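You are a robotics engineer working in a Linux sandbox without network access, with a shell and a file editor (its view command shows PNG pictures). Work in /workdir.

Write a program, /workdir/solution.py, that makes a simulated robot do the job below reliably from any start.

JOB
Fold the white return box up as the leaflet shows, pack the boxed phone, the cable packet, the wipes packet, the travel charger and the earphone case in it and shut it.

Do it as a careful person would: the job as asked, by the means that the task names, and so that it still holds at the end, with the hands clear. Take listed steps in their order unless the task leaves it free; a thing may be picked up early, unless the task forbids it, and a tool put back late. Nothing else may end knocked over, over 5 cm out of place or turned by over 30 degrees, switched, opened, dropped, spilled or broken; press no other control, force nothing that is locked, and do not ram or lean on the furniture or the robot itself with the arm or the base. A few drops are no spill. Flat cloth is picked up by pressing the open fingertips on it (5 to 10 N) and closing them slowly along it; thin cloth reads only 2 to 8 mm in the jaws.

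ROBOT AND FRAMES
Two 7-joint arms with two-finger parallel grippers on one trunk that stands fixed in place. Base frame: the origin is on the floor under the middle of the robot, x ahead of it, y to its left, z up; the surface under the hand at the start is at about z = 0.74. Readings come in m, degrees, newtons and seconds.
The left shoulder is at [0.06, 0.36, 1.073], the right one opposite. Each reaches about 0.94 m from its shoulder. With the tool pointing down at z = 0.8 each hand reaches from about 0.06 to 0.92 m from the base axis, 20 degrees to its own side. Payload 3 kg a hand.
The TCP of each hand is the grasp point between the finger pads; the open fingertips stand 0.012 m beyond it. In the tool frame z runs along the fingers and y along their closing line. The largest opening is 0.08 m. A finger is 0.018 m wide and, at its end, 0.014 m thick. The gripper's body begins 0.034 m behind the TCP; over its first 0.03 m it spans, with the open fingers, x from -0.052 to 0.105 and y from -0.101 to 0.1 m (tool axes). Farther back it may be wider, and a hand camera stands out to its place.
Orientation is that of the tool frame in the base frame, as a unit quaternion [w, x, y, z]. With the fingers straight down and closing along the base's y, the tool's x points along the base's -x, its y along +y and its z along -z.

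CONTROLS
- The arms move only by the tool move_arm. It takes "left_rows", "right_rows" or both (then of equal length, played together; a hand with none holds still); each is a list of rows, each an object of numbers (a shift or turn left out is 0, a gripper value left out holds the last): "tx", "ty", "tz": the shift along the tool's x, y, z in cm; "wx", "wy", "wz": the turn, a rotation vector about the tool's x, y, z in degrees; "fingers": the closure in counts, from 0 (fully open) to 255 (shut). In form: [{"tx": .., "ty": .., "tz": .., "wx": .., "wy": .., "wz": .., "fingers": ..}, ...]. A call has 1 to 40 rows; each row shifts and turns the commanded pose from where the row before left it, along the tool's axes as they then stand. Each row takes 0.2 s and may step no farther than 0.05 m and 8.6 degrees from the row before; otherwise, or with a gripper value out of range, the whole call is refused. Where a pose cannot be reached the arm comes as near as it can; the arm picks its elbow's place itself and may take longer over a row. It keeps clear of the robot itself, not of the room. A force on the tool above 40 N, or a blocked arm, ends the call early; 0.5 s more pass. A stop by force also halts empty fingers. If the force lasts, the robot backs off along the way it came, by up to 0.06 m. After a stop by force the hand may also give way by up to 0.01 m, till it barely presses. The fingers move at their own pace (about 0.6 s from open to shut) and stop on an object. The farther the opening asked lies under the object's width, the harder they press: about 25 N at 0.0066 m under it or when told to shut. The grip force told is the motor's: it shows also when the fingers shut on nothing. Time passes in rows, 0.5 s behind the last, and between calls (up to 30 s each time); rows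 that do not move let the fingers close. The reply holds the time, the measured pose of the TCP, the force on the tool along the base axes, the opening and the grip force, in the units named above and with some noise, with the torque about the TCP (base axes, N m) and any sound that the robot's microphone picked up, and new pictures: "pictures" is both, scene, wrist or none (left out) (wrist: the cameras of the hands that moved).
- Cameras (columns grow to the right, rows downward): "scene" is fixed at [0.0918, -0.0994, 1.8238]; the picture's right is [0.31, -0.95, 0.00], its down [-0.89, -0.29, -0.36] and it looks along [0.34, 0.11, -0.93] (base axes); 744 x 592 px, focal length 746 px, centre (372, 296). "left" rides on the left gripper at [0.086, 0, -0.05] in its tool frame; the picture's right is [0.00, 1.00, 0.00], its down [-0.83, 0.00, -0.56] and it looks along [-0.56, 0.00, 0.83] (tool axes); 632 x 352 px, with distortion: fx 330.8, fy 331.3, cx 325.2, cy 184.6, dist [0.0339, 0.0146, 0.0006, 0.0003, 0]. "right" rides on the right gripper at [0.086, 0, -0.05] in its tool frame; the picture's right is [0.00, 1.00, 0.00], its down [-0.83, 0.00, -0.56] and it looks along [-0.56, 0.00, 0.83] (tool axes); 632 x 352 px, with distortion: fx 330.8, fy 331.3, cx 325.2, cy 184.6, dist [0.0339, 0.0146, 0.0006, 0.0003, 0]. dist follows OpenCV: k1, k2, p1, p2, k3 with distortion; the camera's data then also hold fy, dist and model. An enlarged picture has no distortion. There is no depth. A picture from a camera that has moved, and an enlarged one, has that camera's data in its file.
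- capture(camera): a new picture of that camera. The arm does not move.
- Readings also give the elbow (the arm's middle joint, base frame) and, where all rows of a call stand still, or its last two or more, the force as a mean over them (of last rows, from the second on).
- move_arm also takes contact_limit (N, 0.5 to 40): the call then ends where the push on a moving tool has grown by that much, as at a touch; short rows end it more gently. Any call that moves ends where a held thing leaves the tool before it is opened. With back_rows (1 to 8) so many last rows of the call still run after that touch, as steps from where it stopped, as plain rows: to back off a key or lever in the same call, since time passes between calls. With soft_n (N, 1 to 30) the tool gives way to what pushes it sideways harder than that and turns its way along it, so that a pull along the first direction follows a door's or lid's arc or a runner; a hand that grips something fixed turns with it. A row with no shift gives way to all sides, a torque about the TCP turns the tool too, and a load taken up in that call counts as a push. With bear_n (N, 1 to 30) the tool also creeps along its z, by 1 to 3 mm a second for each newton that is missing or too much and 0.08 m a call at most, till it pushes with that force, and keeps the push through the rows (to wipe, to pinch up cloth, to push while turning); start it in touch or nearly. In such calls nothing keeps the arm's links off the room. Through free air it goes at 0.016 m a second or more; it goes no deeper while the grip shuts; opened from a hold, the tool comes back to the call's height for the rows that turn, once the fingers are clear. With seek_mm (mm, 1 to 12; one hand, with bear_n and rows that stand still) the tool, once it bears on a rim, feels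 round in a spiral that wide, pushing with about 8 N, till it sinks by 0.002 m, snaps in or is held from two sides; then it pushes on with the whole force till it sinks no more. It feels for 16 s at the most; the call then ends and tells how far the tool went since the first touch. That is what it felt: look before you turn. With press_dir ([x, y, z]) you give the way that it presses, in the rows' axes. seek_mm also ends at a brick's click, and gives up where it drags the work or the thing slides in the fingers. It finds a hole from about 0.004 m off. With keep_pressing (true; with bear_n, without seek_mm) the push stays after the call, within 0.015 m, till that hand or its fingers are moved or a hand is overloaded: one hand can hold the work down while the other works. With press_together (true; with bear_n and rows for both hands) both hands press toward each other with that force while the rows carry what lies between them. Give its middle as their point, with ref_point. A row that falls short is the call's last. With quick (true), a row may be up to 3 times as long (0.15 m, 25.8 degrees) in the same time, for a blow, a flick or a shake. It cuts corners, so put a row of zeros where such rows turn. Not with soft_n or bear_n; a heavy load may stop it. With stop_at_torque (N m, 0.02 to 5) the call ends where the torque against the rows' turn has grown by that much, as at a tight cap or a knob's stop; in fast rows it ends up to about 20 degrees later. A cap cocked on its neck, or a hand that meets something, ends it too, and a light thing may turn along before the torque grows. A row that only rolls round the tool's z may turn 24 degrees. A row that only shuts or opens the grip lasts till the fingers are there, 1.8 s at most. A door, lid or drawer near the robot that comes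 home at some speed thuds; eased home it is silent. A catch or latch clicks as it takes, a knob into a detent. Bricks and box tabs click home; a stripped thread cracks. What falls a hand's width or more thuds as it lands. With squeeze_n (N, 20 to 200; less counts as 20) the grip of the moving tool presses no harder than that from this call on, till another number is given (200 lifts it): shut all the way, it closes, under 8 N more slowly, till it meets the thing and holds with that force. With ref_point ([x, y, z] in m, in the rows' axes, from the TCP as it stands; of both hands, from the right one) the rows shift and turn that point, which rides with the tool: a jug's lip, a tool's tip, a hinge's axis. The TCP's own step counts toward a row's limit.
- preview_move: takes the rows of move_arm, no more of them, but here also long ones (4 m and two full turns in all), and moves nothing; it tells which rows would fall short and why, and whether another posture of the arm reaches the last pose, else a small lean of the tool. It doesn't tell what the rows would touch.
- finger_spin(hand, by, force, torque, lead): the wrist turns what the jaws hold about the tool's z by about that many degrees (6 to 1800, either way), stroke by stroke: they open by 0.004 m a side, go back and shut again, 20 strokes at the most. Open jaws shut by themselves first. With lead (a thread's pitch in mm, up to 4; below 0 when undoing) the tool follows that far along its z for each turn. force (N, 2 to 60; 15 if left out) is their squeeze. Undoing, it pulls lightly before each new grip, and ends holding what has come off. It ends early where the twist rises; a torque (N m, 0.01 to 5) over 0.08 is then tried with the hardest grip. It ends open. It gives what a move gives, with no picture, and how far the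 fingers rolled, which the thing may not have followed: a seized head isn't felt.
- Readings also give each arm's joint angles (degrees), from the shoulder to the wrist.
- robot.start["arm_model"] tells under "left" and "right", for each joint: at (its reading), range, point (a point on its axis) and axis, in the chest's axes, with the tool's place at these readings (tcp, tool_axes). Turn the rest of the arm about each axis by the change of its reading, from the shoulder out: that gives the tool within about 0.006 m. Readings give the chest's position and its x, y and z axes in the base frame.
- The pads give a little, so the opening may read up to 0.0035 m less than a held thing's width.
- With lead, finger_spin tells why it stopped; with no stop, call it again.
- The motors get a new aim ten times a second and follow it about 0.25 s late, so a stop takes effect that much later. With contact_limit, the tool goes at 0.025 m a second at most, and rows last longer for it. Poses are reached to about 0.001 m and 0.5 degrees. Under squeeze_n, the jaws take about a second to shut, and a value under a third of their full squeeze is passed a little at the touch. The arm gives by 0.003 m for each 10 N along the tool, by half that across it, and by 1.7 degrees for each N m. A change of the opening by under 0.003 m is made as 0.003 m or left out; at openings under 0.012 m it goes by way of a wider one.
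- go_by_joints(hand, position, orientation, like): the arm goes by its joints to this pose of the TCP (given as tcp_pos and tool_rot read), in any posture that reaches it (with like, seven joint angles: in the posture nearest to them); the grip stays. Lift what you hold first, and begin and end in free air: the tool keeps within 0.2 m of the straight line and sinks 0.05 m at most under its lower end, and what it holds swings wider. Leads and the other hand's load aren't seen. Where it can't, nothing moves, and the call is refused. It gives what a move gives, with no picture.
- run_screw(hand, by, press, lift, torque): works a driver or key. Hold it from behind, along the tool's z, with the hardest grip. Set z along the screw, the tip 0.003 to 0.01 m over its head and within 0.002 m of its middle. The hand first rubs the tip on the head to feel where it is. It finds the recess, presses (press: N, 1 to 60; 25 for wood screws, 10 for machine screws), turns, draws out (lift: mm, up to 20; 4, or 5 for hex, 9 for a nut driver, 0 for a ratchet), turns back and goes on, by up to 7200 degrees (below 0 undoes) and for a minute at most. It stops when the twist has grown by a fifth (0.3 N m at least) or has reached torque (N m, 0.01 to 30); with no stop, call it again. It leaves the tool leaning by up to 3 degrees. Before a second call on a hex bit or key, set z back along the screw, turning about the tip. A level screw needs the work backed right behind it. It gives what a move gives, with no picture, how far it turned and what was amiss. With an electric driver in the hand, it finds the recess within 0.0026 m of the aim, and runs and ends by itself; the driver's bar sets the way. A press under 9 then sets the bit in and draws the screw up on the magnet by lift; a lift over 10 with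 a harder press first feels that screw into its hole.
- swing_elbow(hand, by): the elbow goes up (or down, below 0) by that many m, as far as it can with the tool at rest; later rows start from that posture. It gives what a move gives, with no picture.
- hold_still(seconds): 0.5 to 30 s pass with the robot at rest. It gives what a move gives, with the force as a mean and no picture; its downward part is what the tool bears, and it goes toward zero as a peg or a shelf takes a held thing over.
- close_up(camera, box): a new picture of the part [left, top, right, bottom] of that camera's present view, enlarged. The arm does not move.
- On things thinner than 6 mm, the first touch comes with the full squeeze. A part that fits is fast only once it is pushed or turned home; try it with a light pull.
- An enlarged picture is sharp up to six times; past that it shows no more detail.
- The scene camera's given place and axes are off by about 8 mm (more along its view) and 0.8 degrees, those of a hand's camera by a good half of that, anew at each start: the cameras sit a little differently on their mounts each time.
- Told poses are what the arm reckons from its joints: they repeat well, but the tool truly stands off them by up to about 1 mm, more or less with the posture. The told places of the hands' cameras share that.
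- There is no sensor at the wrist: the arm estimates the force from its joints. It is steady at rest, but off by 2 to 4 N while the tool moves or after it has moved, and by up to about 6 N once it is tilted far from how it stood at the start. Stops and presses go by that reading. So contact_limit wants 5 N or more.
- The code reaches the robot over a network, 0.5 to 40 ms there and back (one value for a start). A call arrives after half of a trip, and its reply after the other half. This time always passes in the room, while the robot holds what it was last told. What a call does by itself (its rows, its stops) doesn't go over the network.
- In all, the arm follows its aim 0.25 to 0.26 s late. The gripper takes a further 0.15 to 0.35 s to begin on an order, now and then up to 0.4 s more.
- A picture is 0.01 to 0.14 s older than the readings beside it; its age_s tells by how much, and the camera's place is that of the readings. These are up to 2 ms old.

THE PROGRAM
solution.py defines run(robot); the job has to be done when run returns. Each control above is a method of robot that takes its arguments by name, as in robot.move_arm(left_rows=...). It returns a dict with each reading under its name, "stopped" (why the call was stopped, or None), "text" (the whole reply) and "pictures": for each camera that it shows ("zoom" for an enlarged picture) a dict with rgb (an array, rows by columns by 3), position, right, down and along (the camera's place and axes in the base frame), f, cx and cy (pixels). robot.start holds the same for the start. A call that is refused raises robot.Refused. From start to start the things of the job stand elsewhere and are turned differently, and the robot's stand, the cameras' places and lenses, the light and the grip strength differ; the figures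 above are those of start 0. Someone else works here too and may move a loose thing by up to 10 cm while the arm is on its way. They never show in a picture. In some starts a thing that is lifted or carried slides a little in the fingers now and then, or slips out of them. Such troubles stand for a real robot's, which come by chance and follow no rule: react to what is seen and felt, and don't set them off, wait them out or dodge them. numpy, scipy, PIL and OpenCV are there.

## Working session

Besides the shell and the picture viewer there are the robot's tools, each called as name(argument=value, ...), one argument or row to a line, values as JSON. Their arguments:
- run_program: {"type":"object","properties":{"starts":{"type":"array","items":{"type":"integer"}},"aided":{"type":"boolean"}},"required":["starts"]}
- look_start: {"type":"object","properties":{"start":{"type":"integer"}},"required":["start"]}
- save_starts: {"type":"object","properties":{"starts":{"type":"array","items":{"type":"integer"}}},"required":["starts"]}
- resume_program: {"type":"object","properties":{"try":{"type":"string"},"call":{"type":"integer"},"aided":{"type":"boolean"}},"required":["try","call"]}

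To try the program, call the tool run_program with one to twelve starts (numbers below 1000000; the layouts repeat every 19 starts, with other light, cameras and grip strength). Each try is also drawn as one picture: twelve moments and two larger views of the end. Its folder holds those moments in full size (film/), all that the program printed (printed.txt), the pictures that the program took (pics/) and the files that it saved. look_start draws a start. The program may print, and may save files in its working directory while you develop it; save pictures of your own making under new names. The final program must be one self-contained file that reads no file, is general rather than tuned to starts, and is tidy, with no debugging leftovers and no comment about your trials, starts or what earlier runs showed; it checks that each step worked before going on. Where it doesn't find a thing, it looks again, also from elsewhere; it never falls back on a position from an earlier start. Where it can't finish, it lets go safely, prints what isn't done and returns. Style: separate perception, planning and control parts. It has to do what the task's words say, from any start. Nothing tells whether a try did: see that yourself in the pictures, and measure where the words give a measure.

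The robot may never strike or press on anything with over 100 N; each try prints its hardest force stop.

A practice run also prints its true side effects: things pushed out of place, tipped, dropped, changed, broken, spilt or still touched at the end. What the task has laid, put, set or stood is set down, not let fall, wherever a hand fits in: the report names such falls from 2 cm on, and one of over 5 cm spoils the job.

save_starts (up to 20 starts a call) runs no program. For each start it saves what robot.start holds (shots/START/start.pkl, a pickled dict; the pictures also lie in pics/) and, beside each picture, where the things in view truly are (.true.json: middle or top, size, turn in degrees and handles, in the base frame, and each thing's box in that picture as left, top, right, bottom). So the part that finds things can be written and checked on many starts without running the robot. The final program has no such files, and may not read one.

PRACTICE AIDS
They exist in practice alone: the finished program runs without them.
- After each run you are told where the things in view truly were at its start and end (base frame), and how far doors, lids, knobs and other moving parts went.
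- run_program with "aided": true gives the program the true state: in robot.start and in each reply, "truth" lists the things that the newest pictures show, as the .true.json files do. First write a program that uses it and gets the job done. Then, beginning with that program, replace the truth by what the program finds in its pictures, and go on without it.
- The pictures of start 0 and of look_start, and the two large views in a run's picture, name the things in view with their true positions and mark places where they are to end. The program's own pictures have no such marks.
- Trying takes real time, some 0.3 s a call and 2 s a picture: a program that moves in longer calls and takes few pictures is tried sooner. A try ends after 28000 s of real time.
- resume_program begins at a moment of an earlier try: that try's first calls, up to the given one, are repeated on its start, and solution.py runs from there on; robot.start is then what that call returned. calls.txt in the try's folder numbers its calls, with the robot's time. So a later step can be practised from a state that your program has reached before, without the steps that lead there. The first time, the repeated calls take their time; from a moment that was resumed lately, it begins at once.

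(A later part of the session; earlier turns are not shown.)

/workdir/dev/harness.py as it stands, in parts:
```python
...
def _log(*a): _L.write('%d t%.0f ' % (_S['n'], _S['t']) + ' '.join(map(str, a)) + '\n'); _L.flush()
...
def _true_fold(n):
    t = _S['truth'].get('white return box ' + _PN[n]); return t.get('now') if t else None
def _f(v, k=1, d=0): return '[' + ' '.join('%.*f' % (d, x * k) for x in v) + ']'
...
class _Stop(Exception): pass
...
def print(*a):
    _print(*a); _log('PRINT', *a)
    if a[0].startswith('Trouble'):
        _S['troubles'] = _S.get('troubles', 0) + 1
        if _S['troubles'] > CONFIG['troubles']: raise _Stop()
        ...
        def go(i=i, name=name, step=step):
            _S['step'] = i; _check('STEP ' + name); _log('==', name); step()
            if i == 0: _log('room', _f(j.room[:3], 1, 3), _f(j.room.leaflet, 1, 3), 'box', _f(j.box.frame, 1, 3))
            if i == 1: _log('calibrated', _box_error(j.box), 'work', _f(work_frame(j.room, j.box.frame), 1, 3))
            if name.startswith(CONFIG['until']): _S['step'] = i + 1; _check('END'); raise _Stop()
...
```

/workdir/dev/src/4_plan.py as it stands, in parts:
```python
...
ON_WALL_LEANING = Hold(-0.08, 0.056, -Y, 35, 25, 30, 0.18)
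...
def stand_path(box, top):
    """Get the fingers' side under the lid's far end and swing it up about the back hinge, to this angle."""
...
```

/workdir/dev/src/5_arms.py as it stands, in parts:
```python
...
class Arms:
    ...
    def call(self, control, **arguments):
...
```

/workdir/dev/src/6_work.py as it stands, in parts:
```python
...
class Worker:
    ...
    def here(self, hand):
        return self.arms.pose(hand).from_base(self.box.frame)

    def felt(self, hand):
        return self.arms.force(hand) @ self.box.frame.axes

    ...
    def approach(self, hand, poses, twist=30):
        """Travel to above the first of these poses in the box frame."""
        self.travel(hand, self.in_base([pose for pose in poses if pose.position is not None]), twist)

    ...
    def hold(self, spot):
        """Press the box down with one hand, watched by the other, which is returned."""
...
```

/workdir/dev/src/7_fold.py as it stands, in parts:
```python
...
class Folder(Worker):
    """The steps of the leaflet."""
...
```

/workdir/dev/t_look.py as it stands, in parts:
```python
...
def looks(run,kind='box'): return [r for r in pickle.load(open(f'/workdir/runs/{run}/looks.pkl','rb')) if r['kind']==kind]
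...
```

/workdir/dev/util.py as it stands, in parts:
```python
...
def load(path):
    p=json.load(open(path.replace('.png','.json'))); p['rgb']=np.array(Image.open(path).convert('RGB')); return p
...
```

```bash
cd /workdir/dev; cat src/3_see*
```

```text
# ======================================================================================
# Perception
# ======================================================================================

class View:
    """A picture with its camera, put right by what is known of how that camera sits on its mount."""

    def __init__(self, picture, camera, opening=None):
        self.camera = camera
        self.rgb = picture['rgb'].astype(np.float32)
        self.told = np.array(picture['position']), np.column_stack([picture[k] for k in ('right', 'down', 'along')])
        self.focal = vec(picture['f'], picture.get('fy', picture['f']))
        self.centre = vec(picture['cx'], picture['cy']) - 0.5
        self.dist = np.array(picture.get('dist', np.zeros(5)), float)
        self.correct(np.zeros(6))
        self.usable = np.zeros(self.rgb.shape[:2], np.uint8)
        self.usable[2:-2, 2:-2] = 1
        if opening is not None:
            self.hide_fingers(opening)
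        log = np.log(cv2.GaussianBlur(self.rgb, (0, 0), 0.7) + 4)
        red, green, blue = np.moveaxis(log, -1, 0)
        self.colour = np.dstack([red - blue, green - (red + blue) / 2, log.mean(-1)])
        self.tint = self.board = self.brown = None
        self.table_edge = -np.inf

    def correct(self, mount):
        """Apply a shift (m) and a turn (degrees), both in the camera's own axes."""
        position, axes = self.told
        self.position, self.axes = position + axes @ mount[:3], axes @ from_rotvec(mount[3:])

    def balance(self, table_colour):
        """Sort the pixels into board and brown (the table and the board's cut edges)."""
        self.tint = self.colour - table_colour.astype(np.float32)
        warmth, green = self.tint[..., 0], np.abs(self.tint[..., 1])
        self.board = (np.abs(warmth - BOARD_WARMTH) < 0.21) & (green < 0.12) & (self.tint[..., 2] > -0.45)
        self.brown = (warmth > -0.23) & (warmth < 0.55) & (green < 0.16)

    def hide_fingers(self, opening):
        for k in (1, -1):
            corners = [(x, k * (opening / 2 + y), z) for x in (-0.014, 0.016)
                       for y, z in ((-0.004, 0.016), (0.018, 0.016), (-0.004, -0.015), (0.03, -0.015))]
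            in_camera = (np.array(corners) - CAMERA_ON_TOOL[0]) @ CAMERA_ON_TOOL[1]
            self.hide(self.project(in_camera @ self.told[1].T + self.told[0]))

    def hide_arm(self, posture, pose):
        """Mark the pixels that the other arm may cover."""
        centres = np.concatenate([posture.balls(), pose.tip_corners(), pose.tip_corners() - 0.02 * pose.axes[:, 2]])
        for centre, radius in zip(centres, np.append(BALL_RADII + 0.01, [0.018] * 8)):
            if (centre - self.position) @ self.axes[:, 2] > radius + 0.005:
                self.hide(self.project(centre + radius * BALL))

    def hide(self, pixels):
        cv2.fillConvexPoly(self.usable, cv2.convexHull(np.clip(pixels, -3000, 3000).astype(np.int32)), 0)

    def pinhole(self, points):
        local = (points - self.position) @ self.axes
        return local[..., :2] / np.maximum(local[..., 2:], 0.005) * self.focal + self.centre

    def project(self, points):
        x, y = np.moveaxis(np.clip((self.pinhole(points) - self.centre) / self.focal, -3, 3), -1, 0)
        k1, k2, p1, p2, _ = self.dist
        r2 = x * x + y * y
        gain = 1 + r2 * (k1 + k2 * r2)
        return np.stack([x * gain + 2 * p1 * x * y + p2 * (r2 + 2 * x * x),
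                         y * gain + 2 * p2 * x * y + p1 * (r2 + 2 * y * y)], -1) * self.focal + self.centre

    def ground(self, pixels, height=0.0):
        """Where the rays through pixels meet the plane at this height over the table."""
        flat = (np.asarray(pixels, float).reshape(-1, 1, 2) - self.centre) / self.focal
        flat = cv2.undistortPoints(flat, np.eye(3), self.dist).reshape(-1, 2)
        rays = np.column_stack([flat, np.ones(len(flat))]) @ self.axes.T
        return self.position + rays * ((TABLE_Z + height - self.position[2]) / np.minimum(rays[:, 2], -0.02))[:, None]

    def at(self, image, pixels):
        """An image's nearest values at pixels; those of its border beyond it."""
        rows, columns = image.shape[:2]
        u, v = np.moveaxis(np.rint(pixels).astype(np.int32), -1, 0)
        return image[np.clip(v, 0, rows - 1), np.clip(u, 0, columns - 1)]

    def between(self, image, pixels):
        """An image's values at a two-dimensional array of pixels, interpolated."""
        return cv2.remap(image, pixels.astype(np.float32), None, cv2.INTER_LINEAR, borderMode=cv2.BORDER_REPLICATE)


BALL = np.array([unit(v) for v in itertools.product((-1, 0, 1), repeat=3) if any(v)])


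def ground_grid(x0, x1, y0, y1, step):
    return np.stack(np.meshgrid(np.arange(x0, x1, step), np.arange(y0, y1, step), [TABLE_Z], indexing='ij'), -1)[:, :, 0]


def table_colour(views):
    """The table's colour as one camera sees it: the commonest warm colour ahead of the robot."""
    samples = []
    for view in views:
        pixels = view.project(ground_grid(0.4, 0.95, -0.55, 0.45, 0.006))
        samples.append(view.at(view.colour, pixels)[view.at(view.usable, pixels) > 0])
    samples = np.concatenate(samples)
    samples = samples[(samples[:, 0] > np.percentile(samples[:, 0], 88) - 0.15) & (np.abs(samples[:, 1]) < 0.15)]
    return np.median(samples, 0)


def best_frame(views, on, off, xs, ys, yaws):
    """Of a grid of frames, the one that best puts the points `on` on board and the points `off` on brown."""
    step, low = 0.004, vec(0.1, -0.9)
    grid = ground_grid(low[0], 1.3, low[1], 0.8, step)
    points, signs = np.concatenate([on, off]), np.repeat([1 / len(on), -1 / len(off)], [len(on), len(off)])
    scores = np.zeros((len(yaws), len(xs), len(ys)))
    for view in views:
        pixels = view.project(grid)
        evidence = view.at((view.board * 1.0 - view.brown) * view.usable, pixels).astype(np.float32)
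        evidence = cv2.GaussianBlur(evidence, (0, 0), 1)
        foot, height = view.position[:2], view.position[2] - TABLE_Z
        for i, yaw in enumerate(yaws):
            for point, sign in zip(points @ turn(UP, yaw).T, signs):
                cells = [(foot[a] + (values + point[a] - foot[a]) * height / (height - point[2]) - low[a]) / step
                         for a, values in enumerate((xs, ys))]
                rows, columns = (np.clip(np.rint(c).astype(int), 0, n - 1) for c, n in zip(cells, evidence.shape))
                scores[i] += sign * evidence[rows][:, columns]
    i, j, k = np.unravel_index(scores.argmax(), scores.shape)
    return Frame(xs[j], ys[k], yaws[i])


# ---- the box: its rim is followed in the pictures, where board meets brown ----

Rim = namedtuple('Rim', 'panel flat place outward along on_table')
Trace = namedtuple('Trace', 'view panel flat pixel normal offset')


def panel_depths(placed, origin, targets):
    """For rays from a point through targets: how far beyond its target each meets each panel (inf: not at all)."""
    rays = targets - origin
    lengths = np.linalg.norm(rays, axis=1)
    depths = np.full((len(targets), len(PANELS)), np.inf)
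    for i, (name, (axes, shift)) in enumerate(placed.items()):
        start, ways = (origin - shift) @ axes, rays @ axes
        share = (BOARD / 2 - start[2]) / np.where(np.abs(ways[:, 2]) < 1e-9, 1e-9, ways[:, 2])
        hit = (outside(start + ways * share[:, None], PANELS[name].outline) < 0.3 * MM) & (share > 0)
        depths[hit, i] = ((share - 1) * lengths)[hit]
    return depths


def visible_rim(eye, box, panels=PANELS):
    """The points of the box's rim that should show board on one side and brown on the other, seen from `eye`."""
    placed = box.placements()
    parts = []
    for i, name in enumerate(PANELS):
        axes, shift = placed[name]
        points, normals, hinges = RIMS[name]
        sight = (eye - shift) @ axes - points
        sight /= np.linalg.norm(sight, axis=1)[:, None]
        flat = points + UP * np.sign(sight[:, 2:]) * BOARD / 2
        cut = np.array([h is None for h in hinges])
        bent = np.array([h is not None and abs(box.fold(h)) > 30 for h in hinges])
        keep = (np.abs(sight[:, 2]) > 0.2) & (cut | bent) & (name in panels)
        shows_cut = cut & ((sight * normals).sum(1) > 0.4)
        parts.append([a[keep] for a in (np.full(len(flat), i), flat, flat @ axes.T + shift, normals @ axes.T,
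                                        np.cross(UP, normals) @ axes.T, shows_cut)])
    panel, flat, place, outward, along, shows_cut = (np.concatenate(a) for a in zip(*parts))
    rows = np.arange(len(panel))
    inner, outer = (panel_depths(placed, eye, place + outward * d) for d in (-2.5 * MM, 4 * MM))
    inner[rows, panel] = outer[rows, panel] = np.inf
    on_table = np.isinf(outer).all(1)
    keep = (inner.min(1) > 0) & (on_table | (shows_cut & (outer.min(1) > 3 * MM)))
    return Rim(*(a[keep] for a in (panel, flat, place, outward, along, on_table)))


def trace_rim(view, box, reach, panels=PANELS):
    """Look for the rim within `reach` of where it should be; `offset` is how far out it lies (nan: not found)."""
    rim = visible_rim(view.position, box, panels)
    pixel = view.project(rim.place)
    seen = view.at(view.usable, pixel) > 0
    rim, pixel = Rim(*(a[seen] for a in rim)), pixel[seen]
    if not seen.any():
        return Trace(view, rim.panel, rim.flat, pixel, pixel, np.zeros(0))
    along, outward = (view.project(rim.place + way * MM) - pixel for way in (rim.along, rim.outward))
    normal = along[:, ::-1] * (1, -1) / np.linalg.norm(along, axis=1)[:, None]
    normal *= np.sign((normal * outward).sum(1))[:, None]
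    scale = view.focal[0] / ((rim.place - view.position) @ view.axes[:, 2])
    half = int(np.clip(reach * scale.max(), 2, 40)) + 6
    steps = np.arange(-half, half + 1)
    line = pixel[:, None] + normal[:, None] * steps[:, None]
    board, brown, usable = (view.at(image, line) > 0 for image in (view.board, view.brown, view.usable))

    def shifted(a, by):
        return np.roll(a, -by, 1)

    light, over_floor = view.at(view.colour[..., 2], line), view.ground(pixel)[:, :1] < view.table_edge + 4 * MM
    brown |= over_floor & rim.on_table[:, None] & (np.abs(light - shifted(light, -3)) > 0.15)
    change = ~shifted(brown, -1) & brown & shifted(board, -3) & shifted(board, -4) & shifted(usable, -4)
    change &= shifted(usable, 2) & (shifted(brown, 1) | ~rim.on_table[:, None])
    change &= (np.abs(steps) <= half - 5) & (np.abs(steps - 0.5) <= reach * scale[:, None] + 1.5)
    at = np.where(change, np.abs(steps - 0.5), 1e9).argmin(1).clip(5, 2 * half - 5)
    colours = view.between(view.rgb, line)[np.arange(len(at))[:, None], at[:, None] + np.arange(-4, 2)]
    contrast = colours[:, 0] - colours[:, -1]
    share = ((colours - colours[:, -1:]) * contrast[:, None]).sum(2) / ((contrast ** 2).sum(1)[:, None] + 1)
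    found = np.where(change.any(1), steps[at] - 4.5 + share.clip(0, 1).sum(1), np.nan)
    return Trace(view, rim.panel, rim.flat, pixel + normal * found[:, None], normal, found / scale)


def rim_errors(trace, placed):
    """How far, in pixels, the model's rim lies from the one that was found."""
    found = ~np.isnan(trace.offset)
    axes, shifts = (np.array(a)[trace.panel[found]] for a in zip(*placed.values()))
    pixel = trace.view.project(np.einsum('nij,nj->ni', axes, trace.flat[found]) + shifts)
    return ((pixel - trace.pixel[found]) * trace.normal[found]).sum(1)


def fit_box(views, box, reaches, folds=(), panels=PANELS, mounts=None, anchor=None):
    """Refine the box's frame and the named folds; with `mounts`, also how the cameras sit (changed in place).

    The frame stays at `anchor` in the ways in which the pictures do not speak against it.
    """
    def tempered(error, soft):
        return np.sign(error) * soft * np.sqrt(np.log1p((error / soft) ** 2))

    cameras = list(mounts or ())
    spread = np.concatenate([[0.02, 0.02, 5], [2.5] * len(folds), [0.005, 0.005, 0.005, 0.6, 0.6, 0.6] * len(cameras)])
    start = np.concatenate([box.frame, [box.fold(name) for name in folds], np.zeros(6 * len(cameras))])
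    now = np.concatenate([np.zeros(3 + len(folds))] + [mounts[camera] for camera in cameras]) / spread

    def apply(change):
        values = start + change * spread
        for camera, mount in zip(cameras, values[3 + len(folds):].reshape(-1, 6)):
            mounts[camera] = mount
            for view in views:
                if view.camera == camera:
                    view.correct(mount)
        return Box(Frame(*values[:3]), {**box.folds, **dict(zip(folds, values[3:]))})

    for reach in reaches:
        traces = [trace_rim(view, apply(now), reach, panels) for view in views]
        soft = max(0.6, reach / (3 * MM))

        def errors(change):
            placed = apply(change).placements()
            error = np.concatenate([rim_errors(trace, placed) for trace in traces])
            drift = np.subtract((start + change * spread)[:3], anchor) / (0.6 * MM, 0.6 * MM, 0.2) if anchor else []
            return np.concatenate([tempered(error, soft), change, tempered(np.array(drift), 2.5)])

        now = least_squares(errors, now, max_nfev=12, xtol=1e-4, ftol=1e-4).x
    return apply(now)


def support(views, box, panels=PANELS, reach=1.5 * MM):
    """How many rim points the pictures bear out, and how many they should show."""
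    offsets = np.concatenate([trace_rim(view, box, reach, panels).offset for view in views])
    return int((np.abs(offsets) <= reach).sum()), len(offsets)


def scan_folds(views, box, spans, panels):
    """The box with some folds at the angles, within their spans, which the pictures of these panels bear out best.

    Angles near the expected ones are tried first. None if the pictures bear out no angle of a wide span.
    """
    def score(guess):
        found, due = support(views, guess, panels, 2.5 * MM)
        return found - 0.3 * (due - found) - 0.05 * sum(abs(guess.fold(name) - box.fold(name)) for name in spans)

    for spread, share in ((10, 0.6), (180, 0.35)):
        grid = [np.arange(max(low, box.fold(name) - spread), min(high, box.fold(name) + spread) + 1, 2)
                for name, (low, high) in spans.items()]
        best = max((box.folded(dict(zip(spans, angles))) for angles in itertools.product(*grid)), key=score)
        found, due = support(views, best, panels, 2.5 * MM)
        if found > max(7, share * due):
            return best
    return box if all(high - low < 30 for low, high in spans.values()) else None


def board_share(views, box, panel):
    """How much of a panel, where the model has it, shows as board."""
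    points = box.points([panel])[len(RIMS[panel][0]):]
    seen = [view.at(view.board, pixels)[view.at(view.usable, pixels) > 0] for view in views for pixels in [view.project(points)]]
    return np.concatenate([[False], *seen]).mean()


def search_box(views, box, xs, ys, yaws):
    """The box at the frame, of a grid, that fits the pictures best."""
    rim = visible_rim(np.mean([view.position for view in views], 0), box)
    picked = np.flatnonzero(rim.on_table)[::3]
    on, off = (box.frame.from_base(rim.place[picked] + rim.outward[picked] * d) for d in (-8 * MM, 8 * MM))
    return box.moved(best_frame(views, on, off, xs, ys, yaws))


def locate_box(views, box, spans=None):
    """The box near where it was, or None. The folds in `spans` may lie anywhere between their two angles."""
    spans = spans or {}
    sure, loose = set(PANELS) - family(*spans), [name for name in box.folds if name not in (*spans, 'top')]
    chains = [('front', 'inner'), ('back', 'lid')]
    chains += [(name,) for name in PANELS if name not in sum(chains, ())]
    groups = [group for group in ([name for name in chain if name in spans] for chain in chains) if group]
    for far in (False, True):
        guess = box
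        if far:
            x, y, yaw = box.frame
            shifts = np.arange(-0.13, 0.13, 0.005)
            guess = search_box(views, box, x + shifts, y + shifts, yaw + np.arange(-45, 46, 2))
        anchor = None if far else box.frame
        guess = fit_box(views, guess, (8 * MM, 3 * MM), [name for name in loose if name in sure], sure, anchor=anchor)
        for i, names in enumerate(groups):
            panels = family(*names) - family(*sum(groups[i + 1:], []))
            guess = guess and scan_folds(views, guess, {name: spans[name] for name in names}, panels)
        if guess:
            guess = guess.folded({name: box.fold(name) for name in loose})
            guess = fit_box(views, guess, (3 * MM, 2 * MM), [*spans, *loose], anchor=anchor)
            found, due = support(views, guess)
            if found > max(25, 0.4 * due):
                return guess.folded({name: box.fold(name) for name in loose})
    return None


# ---- the table and the leaflet ----

def find_room(views):
    step = 0.004
    grid = ground_grid(0.15, 1.1, -0.95, 0.8, step)
    brown = np.any([view.at(view.brown * view.usable, view.project(grid)) for view in views], 0)
    brown = cv2.morphologyEx(brown.astype(np.uint8), cv2.MORPH_OPEN, np.ones((3, 3), np.uint8))
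    _, labels, stats, _ = cv2.connectedComponentsWithStats(brown)
    brown = (brown > 0) & (stats[labels, cv2.CC_STAT_AREA] > 0.01 / step ** 2)
    if not brown.any():
        raise Failed('the table is not in sight')
    xs, ys = grid[:, 0, 0], grid[0, :, 1]
    rows, columns = brown[brown.any(1)], brown[:, brown.any(0)]
    near = np.percentile(xs[columns.argmax(0)], 20)
    right = np.percentile(ys[rows.argmax(1)], 30)
    left = np.percentile(ys[::-1][rows[:, ::-1].argmax(1)], 70)
    across = np.linspace(-0.2, 0.2, 21)
    paper = [(0.008, y, 0) for y in across]
    bare = [(-0.008, y, 0) for y in across] + [(0.004, k * y, 0) for k in (1, -1) for y in (0.22, 0.23, 0.24)]
    leaflet = best_frame(views, np.array(paper), np.array(bare), np.arange(near + 0.34, near + 0.65, step),
                         np.arange(-0.45, 0.35, step), np.arange(-16, 16.1, 1))
    return Room(near, right, left, leaflet)


# ---- the things: a rounded block is fitted to each blob of the right colour ----

Sighting = namedtuple('Sighting', 'frame misfit whole')
WAYS = np.column_stack(cos_sin(np.arange(0, 360, 10)))


def fit_thing(view, thing, outline, height):
    """Fit the thing, lying at this height, to how far a blob's outline reaches in each direction."""
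    tips = outline[(outline @ WAYS.T).argmax(0)]
    reach = (tips * WAYS).sum(1) + 0.5
    cut = view.at(cv2.erode(view.usable, np.ones((7, 7), np.uint8)), tips) == 0
    core = thing.core() + UP * height

    def errors(values):
        x, y, yaw, blur = values
        points = Frame(x, y, yaw).to_base(core)
        scale = view.focal[0] / np.maximum((points - view.position) @ view.axes[:, 2], 0.01)
        error = (view.project(points) @ WAYS.T + thing.edge * scale[:, None]).max(0) - blur - reach
        return np.append(np.where(cut, np.minimum(error, 0), error) / scale.mean() / MM, 2 * blur)

    middle = view.ground(outline, height + thing.size[2] / 2).mean(0)
    best = min((least_squares(errors, [*middle[:2], yaw, 0], x_scale=[MM, MM, 2, 1], loss='soft_l1', max_nfev=25)
                for yaw in (0, 45, 90, 135)), key=lambda fit: fit.cost)
    return Sighting(Frame(*best.x[:3]), np.abs(best.fun).sum() / max(1, (~cut).sum()) * MM, 1 - cut.mean())


def sight_thing(view, name, allowed, height=0.0):
    """The best sighting of the thing at a place that is `allowed`, or None."""
    thing = THINGS[name]
    contours, sightings = [], []
    for test in thing.tests:
        mask = test(*np.moveaxis(view.tint, -1, 0)) * view.usable
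        mask = cv2.morphologyEx(mask, cv2.MORPH_CLOSE, np.ones((3, 3), np.uint8))
        mask = cv2.morphologyEx(mask, cv2.MORPH_OPEN, np.ones((3, 3), np.uint8))
        contours += cv2.findContours(mask, cv2.RETR_EXTERNAL, cv2.CHAIN_APPROX_NONE)[0]
    for contour in contours:
        hull = cv2.convexHull(contour)
        if cv2.contourArea(contour) < max(60, 0.55 * cv2.contourArea(hull)):
            continue
        ground = view.ground(hull, height + thing.size[2])
        share = cv2.contourArea(ground[:, :2].astype(np.float32)) / np.prod(thing.size[:2])
        if 0.3 < share < 3 and allowed(ground.mean(0)):
            sightings.append(fit_thing(view, thing, hull[:, 0].astype(float), height))
    sightings = [s for s in sightings if s.misfit < 2.5 * MM and s.whole > 0.3]
    return min(sightings, key=lambda s: s.misfit / s.whole, default=None)


def lies_at(view, name, frame, height):
    """Whether the thing's colour shows all over where its top should be."""
    thing = THINGS[name]
    top = frame.origin + UP * (height + thing.size[2])
    pixels = view.project(np.linspace(top, thing.points(frame) + UP * height, 8)[2:-1].reshape(-1, 3))
    pixels = pixels[view.at(view.usable, pixels) > 0]
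    return len(pixels) > 100 and thing.tests[0](*view.at(view.tint, pixels).T).mean() > 0.7


class Eyes:
    """The two hand cameras, with what has been learnt of their mounts and their colours."""

    def __init__(self, arms):
        self.arms = arms
        self.mounts = {hand: np.zeros(6) for hand in HANDS}
        self.table, self.table_edge = {}, -np.inf

    def view(self, hand):
        view = View(self.arms.picture(hand), hand, self.arms.pose(hand).opening)
        view.correct(self.mounts[hand])
        view.table_edge = self.table_edge
        view.hide_arm(self.arms.posture(OTHER[hand]), self.arms.pose(OTHER[hand]))
        if hand in self.table:
            view.balance(self.table[hand])
        return view

    def learn_colours(self, views):
        for hand in HANDS:
            self.table[hand] = table_colour([view for view in views if view.camera == hand])
        for view in views:
            view.balance(self.table[view.camera])

    def find_blank(self, views):
        """The flat blank, wherever it lies on the table, or None. The cameras' mounts are fitted along."""
        box = search_box(views, Box(Frame(0.55, 0, 0), {}), np.arange(0.3, 0.9, 0.008), np.arange(-0.4, 0.35, 0.008),
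                         np.arange(0, 360, 3.0))
        box = fit_box(views, box, (12 * MM, 5 * MM, 2 * MM), mounts=self.mounts)
        found, due = support(views, box, reach=3 * MM)
        return box if found > max(100, 0.4 * due) else None

    def calibrate(self, views, box):
        """Fit the cameras' mounts to views of the flat blank from several sides; None if they do not agree."""
        box = fit_box(views, box, (12 * MM, 5 * MM, 2 * MM, 1.5 * MM), mounts=self.mounts)
        shares = [np.divide(*np.add(support([view], box, reach=3 * MM), 10)) for view in views]
        return box if min(shares) > 0.35 else None
```

```bash
cd /workdir/dev; cat build.py; cat lg.sh mv.sh; python3 build.py list runs/054_start17 2>/dev/null | tail -15 || true; ls /workdir/runs | tail -12
```

```text
#!/usr/bin/env python3
"""build.py final | [until=NAME] [troubles=N] [resume=RUNDIR:CALL]   (build.py list RUNDIR shows checkpoints)"""
import sys,glob,pickle,zlib,base64
src=''.join(open(f).read() for f in sorted(glob.glob('/workdir/dev/src/*.py')))
a=sys.argv[1:]
def checks(r): return pickle.load(open(glob.glob(f'/workdir/runs/{r}*/checks.pkl')[0] if '_start' not in r else f'/workdir/runs/{r}/checks.pkl','rb'))
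if a and a[0]=='list':
    print('; '.join('%d %s'%(c['n'],c['label']) for c in checks(a[1]))); sys.exit()
if a!=['final']:
    o=dict(x.split('=',1) for x in a); state=None
    if 'resume' in o:
        r,n=o['resume'].split(':'); c=[c for c in checks(r) if c['n']==int(n)][-1]; print('resume',r,n,c['label'])
        state=base64.b64encode(zlib.compress(pickle.dumps(c))).decode()
    src+=open('/workdir/dev/harness.py').read()+'CONFIG = %r\n'%dict(until=o.get('until','~'),troubles=int(o.get('troubles',2)),state=state)
    if 'extra' in o: src+=open(o['extra']).read()
open('/workdir/solution.py','w').write(src); compile(src,'solution.py','exec'); print('built',len(src.splitlines()),'lines')
#!/bin/bash
# lg.sh RUN [grep-pattern]
cd /workdir/runs; sed 's/stopped in row/row/; s/(the readings.*//; s/; the commanded.*//; s/the force on the tool passed its limit at//; s/ cpu [0-3]$//' $1/log.txt | grep -v PRINT | grep -v "sight notice" | grep -E "${2:-.}" | cut -c1-${3:-170}
#!/bin/bash
# mv.sh RUN FROM TO [q]
cd /workdir/runs; awk -v a=$2 -v b=$3 '$1>=a && $1<=b' $1/moves.txt | grep -v capture | sed -E 's/ (move_arm|hold_still|go_by_joints) ([a-z_<>]*>)?/ /; s/stopped in row/row/; s/\(the readings.*//; s/; the commanded.*//; s/the force on the tool passed its limit at//; s/ +$//' | if [ -z "$4" ]; then sed 's/ q\[[^]]*\]//g'; else cat; fi
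053_start7
053_start9
054_start0
054_start1
054_start12
054_start13
054_start17
054_start18
054_start3
054_start5
054_start6
054_start7
```

```bash
cd /workdir/dev; python3 build.py list 054_start17 | tr ';' '\n' | tail -9 | tr '\n' ';'; echo; ./lg.sh 054_start17 | tail -22; ./mv.sh 054_start17 362 385; ./mv.sh 054_start3 1 2000 | grep -i "raise_lid>action\|action" | tail -1; cat pv.py
```

```text
 299 folding the ear; 324 folding the ear; 336 STEP raise the back wall and the lid; 336 folding the flap; 361 folding the back; 387 folding the back; 399 folding the back; 411 folding the back; 423 folding the back;
211 t285 look lift moved 1 err[1.0 0.0] 0.4 ear-+ -15/-10 *inner 16/8
224 t309 look raise_front_wall moved 1 err[1.0 0.6] 0.5 ear-+ -15/-10 *inner 24/22 *front 46/46
224 t309 == roll the front wall over and lock it
228 t313 look hold moved 0 err[1.1 0.1] 0.4 ear-+ -15/-10
230 t314 look hold moved 0 err[0.9 0.4] 0.5 ear-+ -15/-10
236 t320 look hold moved 0 err[1.0 0.6] 0.5 ear-+ -15/-10
291 t399 ! lock_front_wall  heard: click, click
299 t410 look lock_front_wall moved 1 err[0.5 1.2] 0.5 ear-+ -15/-10 inner 93/100 top 87/79
299 t410 == fold the back ears in
304 t414 look hold moved 0 err[0.2 1.3] 0.4 ear-+ -15/-10 inner 93/100 top 87/79
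306 t415 look hold moved 1 err[0.1 0.2] 0.3 ear-+ -15/-10 inner 93/100 top 87/79
312 t421 look hold moved 0 err[-0.0 0.1] 0.3 ear-+ -15/-10 inner 93/97 top 87/82
324 t443 look fold_ears moved 0 err[0.9 0.5] 0.2 ear-+ -15/-10 *ear++ 90/91
336 t466 look fold_ears moved 0 err[1.0 0.5] 0.1 *ear-+ 90/92
336 t466 == raise the back wall and the lid
361 t498 look lift moved 0 err[0.9 0.7] 0.1 *flap 20/19
387 t535 look raise_lid moved 0 err[2.1 -0.2] 0.1 *back 4/1 *lid 11/14
399 t557 look raise_lid moved 0 err[2.0 -0.2] 0.2 *back 4/1 *lid 12/15
411 t580 look raise_lid moved 0 err[2.2 -0.2] 0.2 *back 4/1 *lid 12/16
423 t602 look raise_lid moved 0 err[2.2 -0.3] 0.2 *back 3/1 *lid 13/16
435 t625 look raise_lid moved 0 err[2.2 -0.2] 0.2 *back 4/1 *lid 12/16
442 t636 end cpu 25 side+ 89 side- 90 front 90 top 87 inner 92 back 1 lid 17 flap 20 wing+ 0 wing- 0 ear++ 91 ear+- 90 ear-+ 91 ear-- 90
362 t499.9 rise l [-0.5 141.2 109.3] F[0 -0 -1] w79.6
363 t501.9 swing l [-0.7 -130.8 160.0] F[-0 -1 -1] w79.6
364 t503.0 swing r [-0.1 180.1 159.6] F[-1 0 -1] w79.6
367 t504.9 swing l [3.1 -94.4 136.6] F[2 1 -1] w79.6
368 t506.4 swing l [-0.2 -79.7 109.8] F[1 1 1] w79.6
370 t507.6 press l [-0.3 -80.0 112.9] F[0 0 0] w79.6
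371 t509.5 press l [-0.1 -80.1 76.1] F[-0 -0 2] w79.6
372 t510.2 press l [-0.3 -79.8 72.1] F[1 -1 1] w79.6
373 t511.2 press l [-0.6 -80.1 71.2] F[4 -1 17] w79.0
374 t512.1 press l [-0.6 -80.2 71.1] F[3 -1 25] w79.0
376 t513.2 rise r [1.0 181.5 188.7] F[-1 -1 -1] w79.6
377 t514.3 swing r [0.4 181.8 189.1] F[-1 -1 -0] w59.6
378 t516.4 swing r [-6.0 272.6 187.2] F[-1 -2 -0] w59.6
379 t517.7 swing r [-0.4 358.1 188.2] F[-0 0 0] w59.6
380 t523.5 raise_lid r [-0.1 80.1 239.6] F[-2 -1 -0] w59.6
381 t525.1 wait l [-1.0 -79.8 71.1] F[1 -1 24] w79.2 | r [-0.1 80.0 239.5] F[-2 -1 -0] w59.6
382 t527.9 raise_lid r [-0.5 296.8 223.3] F[-0 1 -1] w59.6
383 t529.1 swing r [-0.1 296.8 223.5] F[-0 1 -1] w79.6
384 t530.9 swing r [9.2 257.5 212.7] F[-0 1 1] w79.6
385 t532.8 swing r [23.0 219.2 202.6] F[-1 0 -0] w79.6
#!/usr/bin/env python3
# pv.py RUN cols scale CALL... (call numbers of captures; fN = film frame) -> pics/s.png
import sys; sys.path.insert(0,'/workdir/dev')
from util import *
run,cols,sc=sys.argv[1],int(sys.argv[2]),float(sys.argv[3]); ims=[]
for a in sys.argv[4:]:
    r=run
    if ':' in a: r,a=a.split(':')
    f=sorted(glob.glob(rundir(r)+'/film/*.png'))[int(a[1:])] if a[0]=='f' else picmap(r)[int(a)]
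    im=np.array(Image.open(f).convert('RGB')); k=sc*632/im.shape[1]; im=cv2.resize(im,None,fx=k,fy=k,interpolation=cv2.INTER_AREA)
    cv2.putText(im,a,(3,14),0,0.5,(255,255,0),1); ims.append(im)
sheet(ims,cols,'/workdir/pics/s.png')
```

```bash
cd /workdir/dev; cat > x_stand.py <<'END'
def _probe(j, hand, label):
    r = j.arms.call('capture', camera='scene')
    _log(label, _f(j.here(hand).position, 1000, 1), 'F', _f(j.felt(hand)), ' '.join('%s %.1f' % (n, _true_fold(n)) for n in ('back', 'lid', 'flap')))
def _raise_lid(self):
    hand = self.hold(ON_WALL_LEANING)
    path = stand_path(self.box, 92)
    self.approach(hand, path)
    self.go(hand, path[:2]); _probe(self, hand, 'start')
    self.go(hand, path[2:4]); _probe(self, hand, 'in')
    for i in range(4, len(path), 2):
        self.go(hand, path[i:i + 2]); _probe(self, hand, 'row %d' % i)
        if i in (6, 8, 10): self.arms.call('close_up', camera='scene', box=[150, 150, 744, 592])
    raise _Stop()
Folder.raise_lid = _raise_lid
END
python3 build.py resume=054_start17:361 extra=x_stand.py
```

```text
resume 054_start17 361 folding the back
built 2280 lines
```

resume_program(
  try="054_start17",
  call=361,
  aided=true,
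)

```text
start 17: the program ran to its end; ended at 526 s after 40 calls; force stops 0; side effects: rb box roll is still touched; rb box flap is still touched; picture: runs/055_start17/film.png
truly, at the start (base frame, m): white return box middle [0.542, 0.0, 0.741], turned -176.0 degrees; boxed phone middle [0.682, 0.251, 0.748], turned 8.0 degrees; white return box inside top [0.542, -0.002, 0.743], turned -176.0 degrees; cable packet middle [0.617, 0.43, 0.75], turned 65.0 degrees; wipes packet middle [0.829, -0.428, 0.749], turned 16.0 degrees; travel charger middle [0.55, -0.402, 0.751], turned 107.0 degrees; earphone case middle [0.468, -0.418, 0.751], turned -103.0 degrees; white return box left front ear middle [0.662, 0.116, 0.741], turned to -0.0 degrees (shut 90.0, open 0.0); white return box lid flap middle [0.562, -0.309, 0.741], turned to 0.0 degrees (shut 90.0, open 0.0); white return box lid middle [0.556, -0.211, 0.741], turned to 0.0 degrees (shut 90.0, open 0.0); white return box right lid wing middle [0.439, -0.222, 0.741], turned to 0.0 degrees (shut 90.0, open 0.0); white return box wall top middle [0.532, 0.138, 0.741], turned to -0.0 degrees (shut 90.0, open 0.0); white return box left side middle [0.669, 0.009, 0.741], turned to 0.0 degrees (shut 90.0, open 0.0); white return box inner wall middle [0.53, 0.167, 0.741], turned to -0.0 degrees (shut 90.0, open 0.0); white return box front wall middle [0.534, 0.108, 0.741], turned to -0.0 degrees (shut 90.0, open 0.0); white return box left lid wing middle [0.673, -0.206, 0.741], turned to 0.0 degrees (shut 90.0, open 0.0)
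truly, at the end (base frame, m): white return box middle [0.52, 0.034, 0.743], turned 180.0 degrees; boxed phone middle [0.654, 0.306, 0.748], turned 0.0 degrees; white return box inside top [0.52, 0.032, 0.744], turned 180.0 degrees; cable packet middle [0.617, 0.43, 0.75], turned 65.0 degrees; wipes packet middle [0.829, -0.428, 0.749], turned 16.0 degrees; travel charger middle [0.55, -0.402, 0.751], turned 107.0 degrees; earphone case middle [0.468, -0.418, 0.751], turned -103.0 degrees; white return box wall top middle [0.52, 0.113, 0.795], turned to 86.8 degrees (shut 90.0, open 0.0); white return box lid flap middle [0.519, -0.038, 0.962], turned to 25.6 degrees (shut 90.0, open 0.0); white return box inner wall middle [0.52, 0.109, 0.769], turned to 92.4 degrees (shut 90.0, open 0.0); white return box front wall middle [0.52, 0.116, 0.768], turned to 89.5 degrees (shut 90.0, open 0.0); white return box lid middle [0.519, -0.06, 0.868], turned to 33.3 degrees (shut 90.0, open 0.0); white return box right side middle [0.418, 0.035, 0.769], turned to 89.1 degrees (shut 90.0, open 0.0); white return box left side middle [0.621, 0.034, 0.769], turned to 90.4 degrees (shut 90.0, open 0.0); white return box right lid wing middle [0.402, -0.06, 0.871], turned to 0.3 degrees (shut 90.0, open 0.0); white return box left lid wing middle [0.637, -0.06, 0.871], turned to 0.3 degrees (shut 90.0, open 0.0)
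truly, parts that move: white return box left front ear turns from 90 (shut) to 0 (open) degrees: -0 at the start, -27.8 to 156.5 on the way, 89.8 at the end; white return box lid flap turns from 90 (shut) to 0 (open) degrees: 0 at the start, 0 to 43 on the way, 25.6 at the end; white return box lid turns from 90 (shut) to 0 (open) degrees: 0 at the start, -0.1 to 33.5 on the way, 33.3 at the end; white return box right lid wing turns from 90 (shut) to 0 (open) degrees: 0 at the start, 0 to 0.3 on the way, 0.3 at the end; white return box wall top turns from 90 (shut) to 0 (open) degrees: -0 at the start, -0 to 86.9 on the way, 86.8 at the end; white return box left side turns from 90 (shut) to 0 (open) degrees: 0 at the start, 0 to 148.3 on the way, 90.4 at the end; white return box inner wall turns from 90 (shut) to 0 (open) degrees: -0 at the start, -0 to 123.8 on the way, 92.4 at the end; white return box front wall turns from 90 (shut) to 0 (open) degrees: -0 at the start, -0 to 90.6 on the way, 89.5 at the end
```

```bash
cd /workdir/dev; ./lg.sh 055_start17 | tail -16; cat /workdir/runs/055_start17/calls.txt | tail -42 | cut -c1-120 | head -20
```

```text
361 t498 == raise the back wall and the lid
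380 t518 start [-0.1 358.9 18.4] F [-0 -1 2] back -0.3 lid 0.0 flap 19.2
382 t518 in [-0.1 338.7 18.6] F [-0 8 1] back -0.3 lid 0.4 flap 23.1
384 t519 row 4 [-0.3 328.8 40.5] F [-3 6 -0] back -0.3 lid 2.9 flap 42.5
386 t520 row 6 [-0.1 313.9 87.3] F [0 4 1] back -0.3 lid 9.9 flap 43.0
389 t521 row 8 [0.2 291.1 131.0] F [-2 3 1] back -0.3 lid 16.2 flap 38.8
392 t522 row 10 [0.9 260.3 168.6] F [-1 1 -0] back -0.3 lid 29.5 flap 29.1
395 t523 row 12 [0.2 221.9 200.3] F [-2 1 0] back -0.3 lid 31.5 flap 26.1
397 t524 row 14 [0.8 177.8 222.6] F [-2 3 -1] back -0.3 lid 33.5 flap 26.0
399 t525 row 16 [0.5 129.9 236.1] F [-0 2 2] back -0.3 lid 33.5 flap 25.7
401 t526 row 18 [0.3 80.3 239.3] F [1 3 0] back -0.3 lid 33.3 flap 25.6
401 t526 end cpu 3 side+ 89 side- 90 front 90 top 87 inner 92 back -0 lid 33 flap 26 wing+ 0 wing- 0 ear++ 91 ear+- 90 ear-+ 92 ear-- 90
360 498.3 s go_by_joints
361 498.3 s capture
362 499.6 s move_arm
363 501.8 s go_by_joints
364 502.9 s go_by_joints
365 502.9 s capture
366 503.0 s capture
367 504.9 s go_by_joints
368 506.5 s go_by_joints
369 506.5 s capture
370 507.6 s move_arm
371 509.6 s move_arm
372 510.3 s move_arm
373 511.2 s move_arm
374 512.1 s move_arm
375 512.2 s capture
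376 513.6 s move_arm
377 515.1 s go_by_joints
378 516.4 s go_by_joints
379 517.5 s move_arm
```

```bash
cd /workdir/dev; python3 - <<'END'
import pickle,numpy as np
for r in ('054_start17','054_start1','054_start3'):
    L=pickle.load(open(f'/workdir/runs/{r}/looks.pkl','rb'))
    k=0
    for l in L:
        if l['kind']=='box' and l['ranges'] and 'back' in l['ranges'] and k<3:
            k+=1
            T=l['truth']
            print(r,l['n'],[(n.replace('white return box ',''),T[n].get('now'),np.round(T[n]['centre'],3).tolist(),T[n]['n']) for n in T if n.endswith(('back wall','box lid','lid flap'))], l['found'] and {n:round(v) for n,v in l['found'][1].items() if n in('back','lid')})
END
python3 pv.py 055_start17 3 0.8 384 386 389 392; ls /workdir/runs/055_start17/pics | head -30
```

```text
054_start17 387 [('lid flap', 19.6, [0.519, -0.266, 0.797], 386), ('lid', 14.3, [0.519, -0.174, 0.764], 387), ('back wall', 1.2, [0.519, -0.074, 0.742], 383)] {'back': 4, 'lid': 11}
054_start17 399 [('lid flap', 19.8, [0.519, -0.265, 0.799], 397), ('lid', 15.4, [0.52, -0.174, 0.764], 399), ('back wall', 0.8, [0.52, -0.074, 0.742], 393)] {'back': 4, 'lid': 12}
054_start17 411 [('lid flap', 19.8, [0.52, -0.265, 0.801], 409), ('lid', 15.8, [0.52, -0.174, 0.765], 411), ('back wall', 0.9, [0.52, -0.074, 0.742], 405)] {'back': 4, 'lid': 12}
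054_start1 354 [('lid', 14.1, [0.557, -0.176, 0.759], 354), ('lid flap', 19.4, [0.559, -0.269, 0.789], 352), ('back wall', -1.1, [0.555, -0.075, 0.742], 348)] {'back': 5, 'lid': 6}
054_start1 366 [('lid', 15.0, [0.557, -0.176, 0.76], 366), ('lid flap', 19.6, [0.559, -0.268, 0.791], 364), ('back wall', -1.3, [0.556, -0.075, 0.742], 360)] {'back': 6, 'lid': 6}
054_start1 378 [('lid', 15.3, [0.558, -0.176, 0.761], 378), ('lid flap', 19.6, [0.559, -0.268, 0.792], 376), ('back wall', -1.3, [0.556, -0.075, 0.742], 372)] {'back': 7, 'lid': 4}
054_start3 393 [('back wall', -0.3, [0.584, -0.088, 0.742], 382), ('lid', 8.7, [0.586, -0.176, 0.802], 393), ('lid flap', 21.8, [0.587, -0.254, 0.86], 393)] {'back': 23, 'lid': 8}
054_start3 399 [('back wall', 22.7, [0.584, -0.086, 0.752], 396), ('lid', 8.7, [0.586, -0.176, 0.802], 399), ('lid flap', 21.8, [0.587, -0.254, 0.859], 399)] {'back': 23, 'lid': 8}
054_start3 401 [('back wall', 22.7, [0.584, -0.086, 0.752], 401), ('lid', 8.7, [0.586, -0.176, 0.802], 401), ('lid flap', 21.8, [0.587, -0.254, 0.859], 401)] {'back': 23, 'lid': 7}
407_right.json
407_right.png
411_right.json
411_right.png
412_left.json
412_left.png
415_right.json
415_right.png
421_right.json
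421_right.png
427_scene.json
427_scene.png
429_scene.json
429_scene.png
431_scene.json
431_scene.png
433_scene.json
433_scene.png
434_zoom.json
434_zoom.png
436_scene.json
436_scene.png
437_zoom.json
437_zoom.png
439_scene.json
439_scene.png
440_zoom.json
440_zoom.png
442_scene.json
442_scene.png
```

```bash
cd /workdir/runs; grep -h "passed its limit" 054_start*/moves.txt | grep -v "press\|take\|set_down" | sed -E 's/ q\[[^]]*\]//g; s/move_arm [a-z_<>]*>//; s/\(the readings.*//' | cut -c1-230; for s in 0 1 3 5 6 7 12 13 17 18; do echo -n "$s: "; grep -c "passed its limit" 054_start$s/log.txt; done
```

```text
131 t188.9 lift l [-108.4 -66.5 28.2] F[2 0 1] w80.0 stopped in row 7 (right hand): the force on the tool passed its limit at 40 N 
182 t256.2 bend l [28.6 20.6 41.3] F[5 0 6] w80.0 stopped in row 12 (left hand): the force on the tool passed its limit at 41 N 
211 t298.1 move_arm fold_ears l [88.7 -83.6 32.4] F[1 -1 1] w54.4 stopped in row 15 (right hand): the force on the tool passed its limit at 40 N 
107 t133.9 lift l [113.4 -64.8 14.3] F[1 -1 -0] w79.6 stopped in row 1 (left hand): the force on the tool passed its limit at 40 N 
246 t353.8 move_arm lock_front_wall l [-1.4 -70.4 65.4] F[0 -1 2] w45.9 stopped in row 23 (left hand): the force on the tool passed its limit at 48 N 
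270 t385.5 move_arm lock_front_wall l [-1.0 -69.5 65.7] F[2 -1 10] w34.5 stopped in row 24 (left hand): the force on the tool passed its limit at 60 N 
294 t415.9 move_arm lock_front_wall l [-0.3 -71.9 64.6] F[0 -1 1] w41.5 stopped in row 23 (left hand): the force on the tool passed its limit at 41 N 
318 t448.4 move_arm lock_front_wall l [-1.1 -71.4 64.6] F[4 -1 9] w33.9 stopped in row 24 (left hand): the force on the tool passed its limit at 50 N 
95 t112.1 lift l [111.9 -65.3 13.9] F[1 -1 4] w79.8 stopped in row 3 (right hand): the force on the tool passed its limit at 40 N 
117 t135.0 lift l [113.6 -64.2 14.1] F[1 1 0] w79.8 stopped in row 4 (right hand): the force on the tool passed its limit at 40 N 
139 t158.7 lift l [113.1 -64.7 15.1] F[2 1 -0] w79.8 stopped in row 4 (right hand): the force on the tool passed its limit at 40 N 
170 t196.8 lift l [-111.2 -66.1 24.9] F[-0 1 1] w79.8 stopped in row 6 (right hand): the force on the tool passed its limit at 40 N 
113 t136.8 lift l [109.9 -65.9 27.6] F[2 2 1] w79.9 stopped in row 7 (right hand): the force on the tool passed its limit at 40 N 
188 t246.9 move_arm fold_ears l [87.6 -79.8 31.8] F[2 1 0] w53.4 stopped in row 16 (right hand): the force on the tool passed its limit at 40 N 
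93 t107.7 lift l [112.2 -65.0 24.1] F[-2 -0 -1] w79.6 stopped in row 6 (right hand): the force on the tool passed its limit at 40 N 
122 t141.5 lift l [115.5 -65.1 13.9] F[-2 1 -1] w79.6 stopped in row 4 (left hand): the force on the tool passed its limit at 40 N 
106 t127.4 lift l [110.3 -64.5 22.7] F[2 1 0] w79.8 stopped in row 6 (right hand): the force on the tool passed its limit at 40 N 
128 t151.7 lift l [111.3 -65.4 20.5] F[1 2 0] w79.8 stopped in row 6 (right hand): the force on the tool passed its limit at 40 N 
0: 6
1: 2
3: 4
5: 0
6: 4
7: 4
12: 0
13: 8
17: 0
18: 8
```

```bash
cd /workdir/dev; ./lg.sh 054_start18 | head -40 | cut -c1-150; python3 build.py list 054_start18 | cut -c1-500
```

```text
0 t0 == find the box
7 t5 room [0.430 -0.634 0.474] [0.890 -0.130 0.000] box [0.606 -0.038 167.945]
7 t5 == set up the cameras
38 t44 calibrated err[0.1 0.3] 0.1 work [0.607 0.035 180.000]
38 t44 == find the things
40 t44 == lay the flat box between the hands
45 t52 sight sight boxed phone err[-0.2 -1.4] 0.4 whole 1.00 true in box [28.0 -317.4 8.0] 48.9
49 t58 put boxed phone left [0.65 0.28 37.45] -> [0.66 0.31 0.00] lean 0
55 t64 sight sight boxed phone err[0.2 -1.1] -0.0 whole 1.00 true in box [26.5 -344.3 8.0] 11.9
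65 t79 look place_blank moved 0 err[0.2 0.6] 0.0 
79 t97 look inspect moved 1 err[-0.2 0.7] -0.0 
79 t97 == fold the sides up
95 t112 ! fold_sides>lift row 3 (right hand):  40 N 
103 t120 look hold moved 2 err[-0.6 0.2] 0.4 *side+ -0/0
117 t135 ! fold_sides>lift row 4 (right hand):  40 N 
125 t144 look hold moved 2 err[-0.6 0.9] -0.2 *side+ 1/1
139 t159 ! fold_sides>lift row 4 (right hand):  40 N 
147 t166 look hold moved 2 err[-0.8 0.9] 0.3 *side+ 1/1
164 t189 look lift moved 2 err[-0.0 -0.0] -0.2 *side+ 19/21
170 t197 ! fold_sides>lift row 6 (right hand):  40 N 
178 t205 look hold moved 3 err[-0.4 0.7] 0.6 *side- 0/0
195 t227 look lift moved 1 err[-0.1 0.2] -0.2 *side- 18/18
215 t255 look bend moved 0 err[0.0 0.5] -0.2 *side- 85/85 ear-+ -15/-8
223 t273 look bend moved 1 err[-0.7 0.0] -0.2 *side+ 87/88 ear-+ -15/-8
223 t273 == fold the front ears in
235 t296 look fold_ears moved 0 err[-0.9 0.1] -0.2 ear-+ -15/-8 *ear+- 90/90
248 t321 look fold_ears moved 0 err[0.4 0.3] -0.2 ear-+ -15/-8 *ear-- 91/91
248 t321 == raise the front wall
252 t324 look hold moved 0 err[0.2 0.5] -0.2 ear-+ -15/-8
254 t326 look hold moved 0 err[0.2 0.5] -0.2 ear-+ -15/-8
260 t332 look hold moved 0 err[0.2 0.5] -0.2 ear-+ -15/-8
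272 t350 look lift moved 0 err[0.1 0.5] -0.2 ear-+ -15/-8 *inner 15/11
285 t374 look raise_front_wall moved 0 err[-0.0 0.9] -0.2 ear-+ -15/-8 *inner 28/28 *front 45/45
285 t374 == roll the front wall over and lock it
289 t378 look hold moved 1 err[-0.2 0.3] -0.2 ear-+ -15/-8
291 t379 look hold moved 0 err[-0.1 0.6] -0.2 ear-+ -15/-8
297 t385 look hold moved 0 err[-0.1 0.8] -0.2 ear-+ -15/-8
313 t415 ! lock_front_wall>wait  heard: click, click
319 t424 look lock_front_wall moved 1 err[-0.6 1.5] -0.2 ear-+ -15/-8 inner 93/100 top 87/80
319 t424 == fold the back ears in
0 STEP find the box; 7 STEP set up the cameras; 7 setting up the cameras; 38 STEP find the things; 40 STEP lay the flat box between the hands; 40 moving the flat box; 40 making room; 79 STEP fold the sides up; 79 folding the side; 99 folding the side; 121 folding the side; 143 folding the side; 164 folding the side; 174 folding the side; 195 folding the side; 215 folding the side; 223 STEP fold the front ears in; 223 folding the ear; 235 folding the ear; 248 STEP raise the front wall; 248 foldin
```

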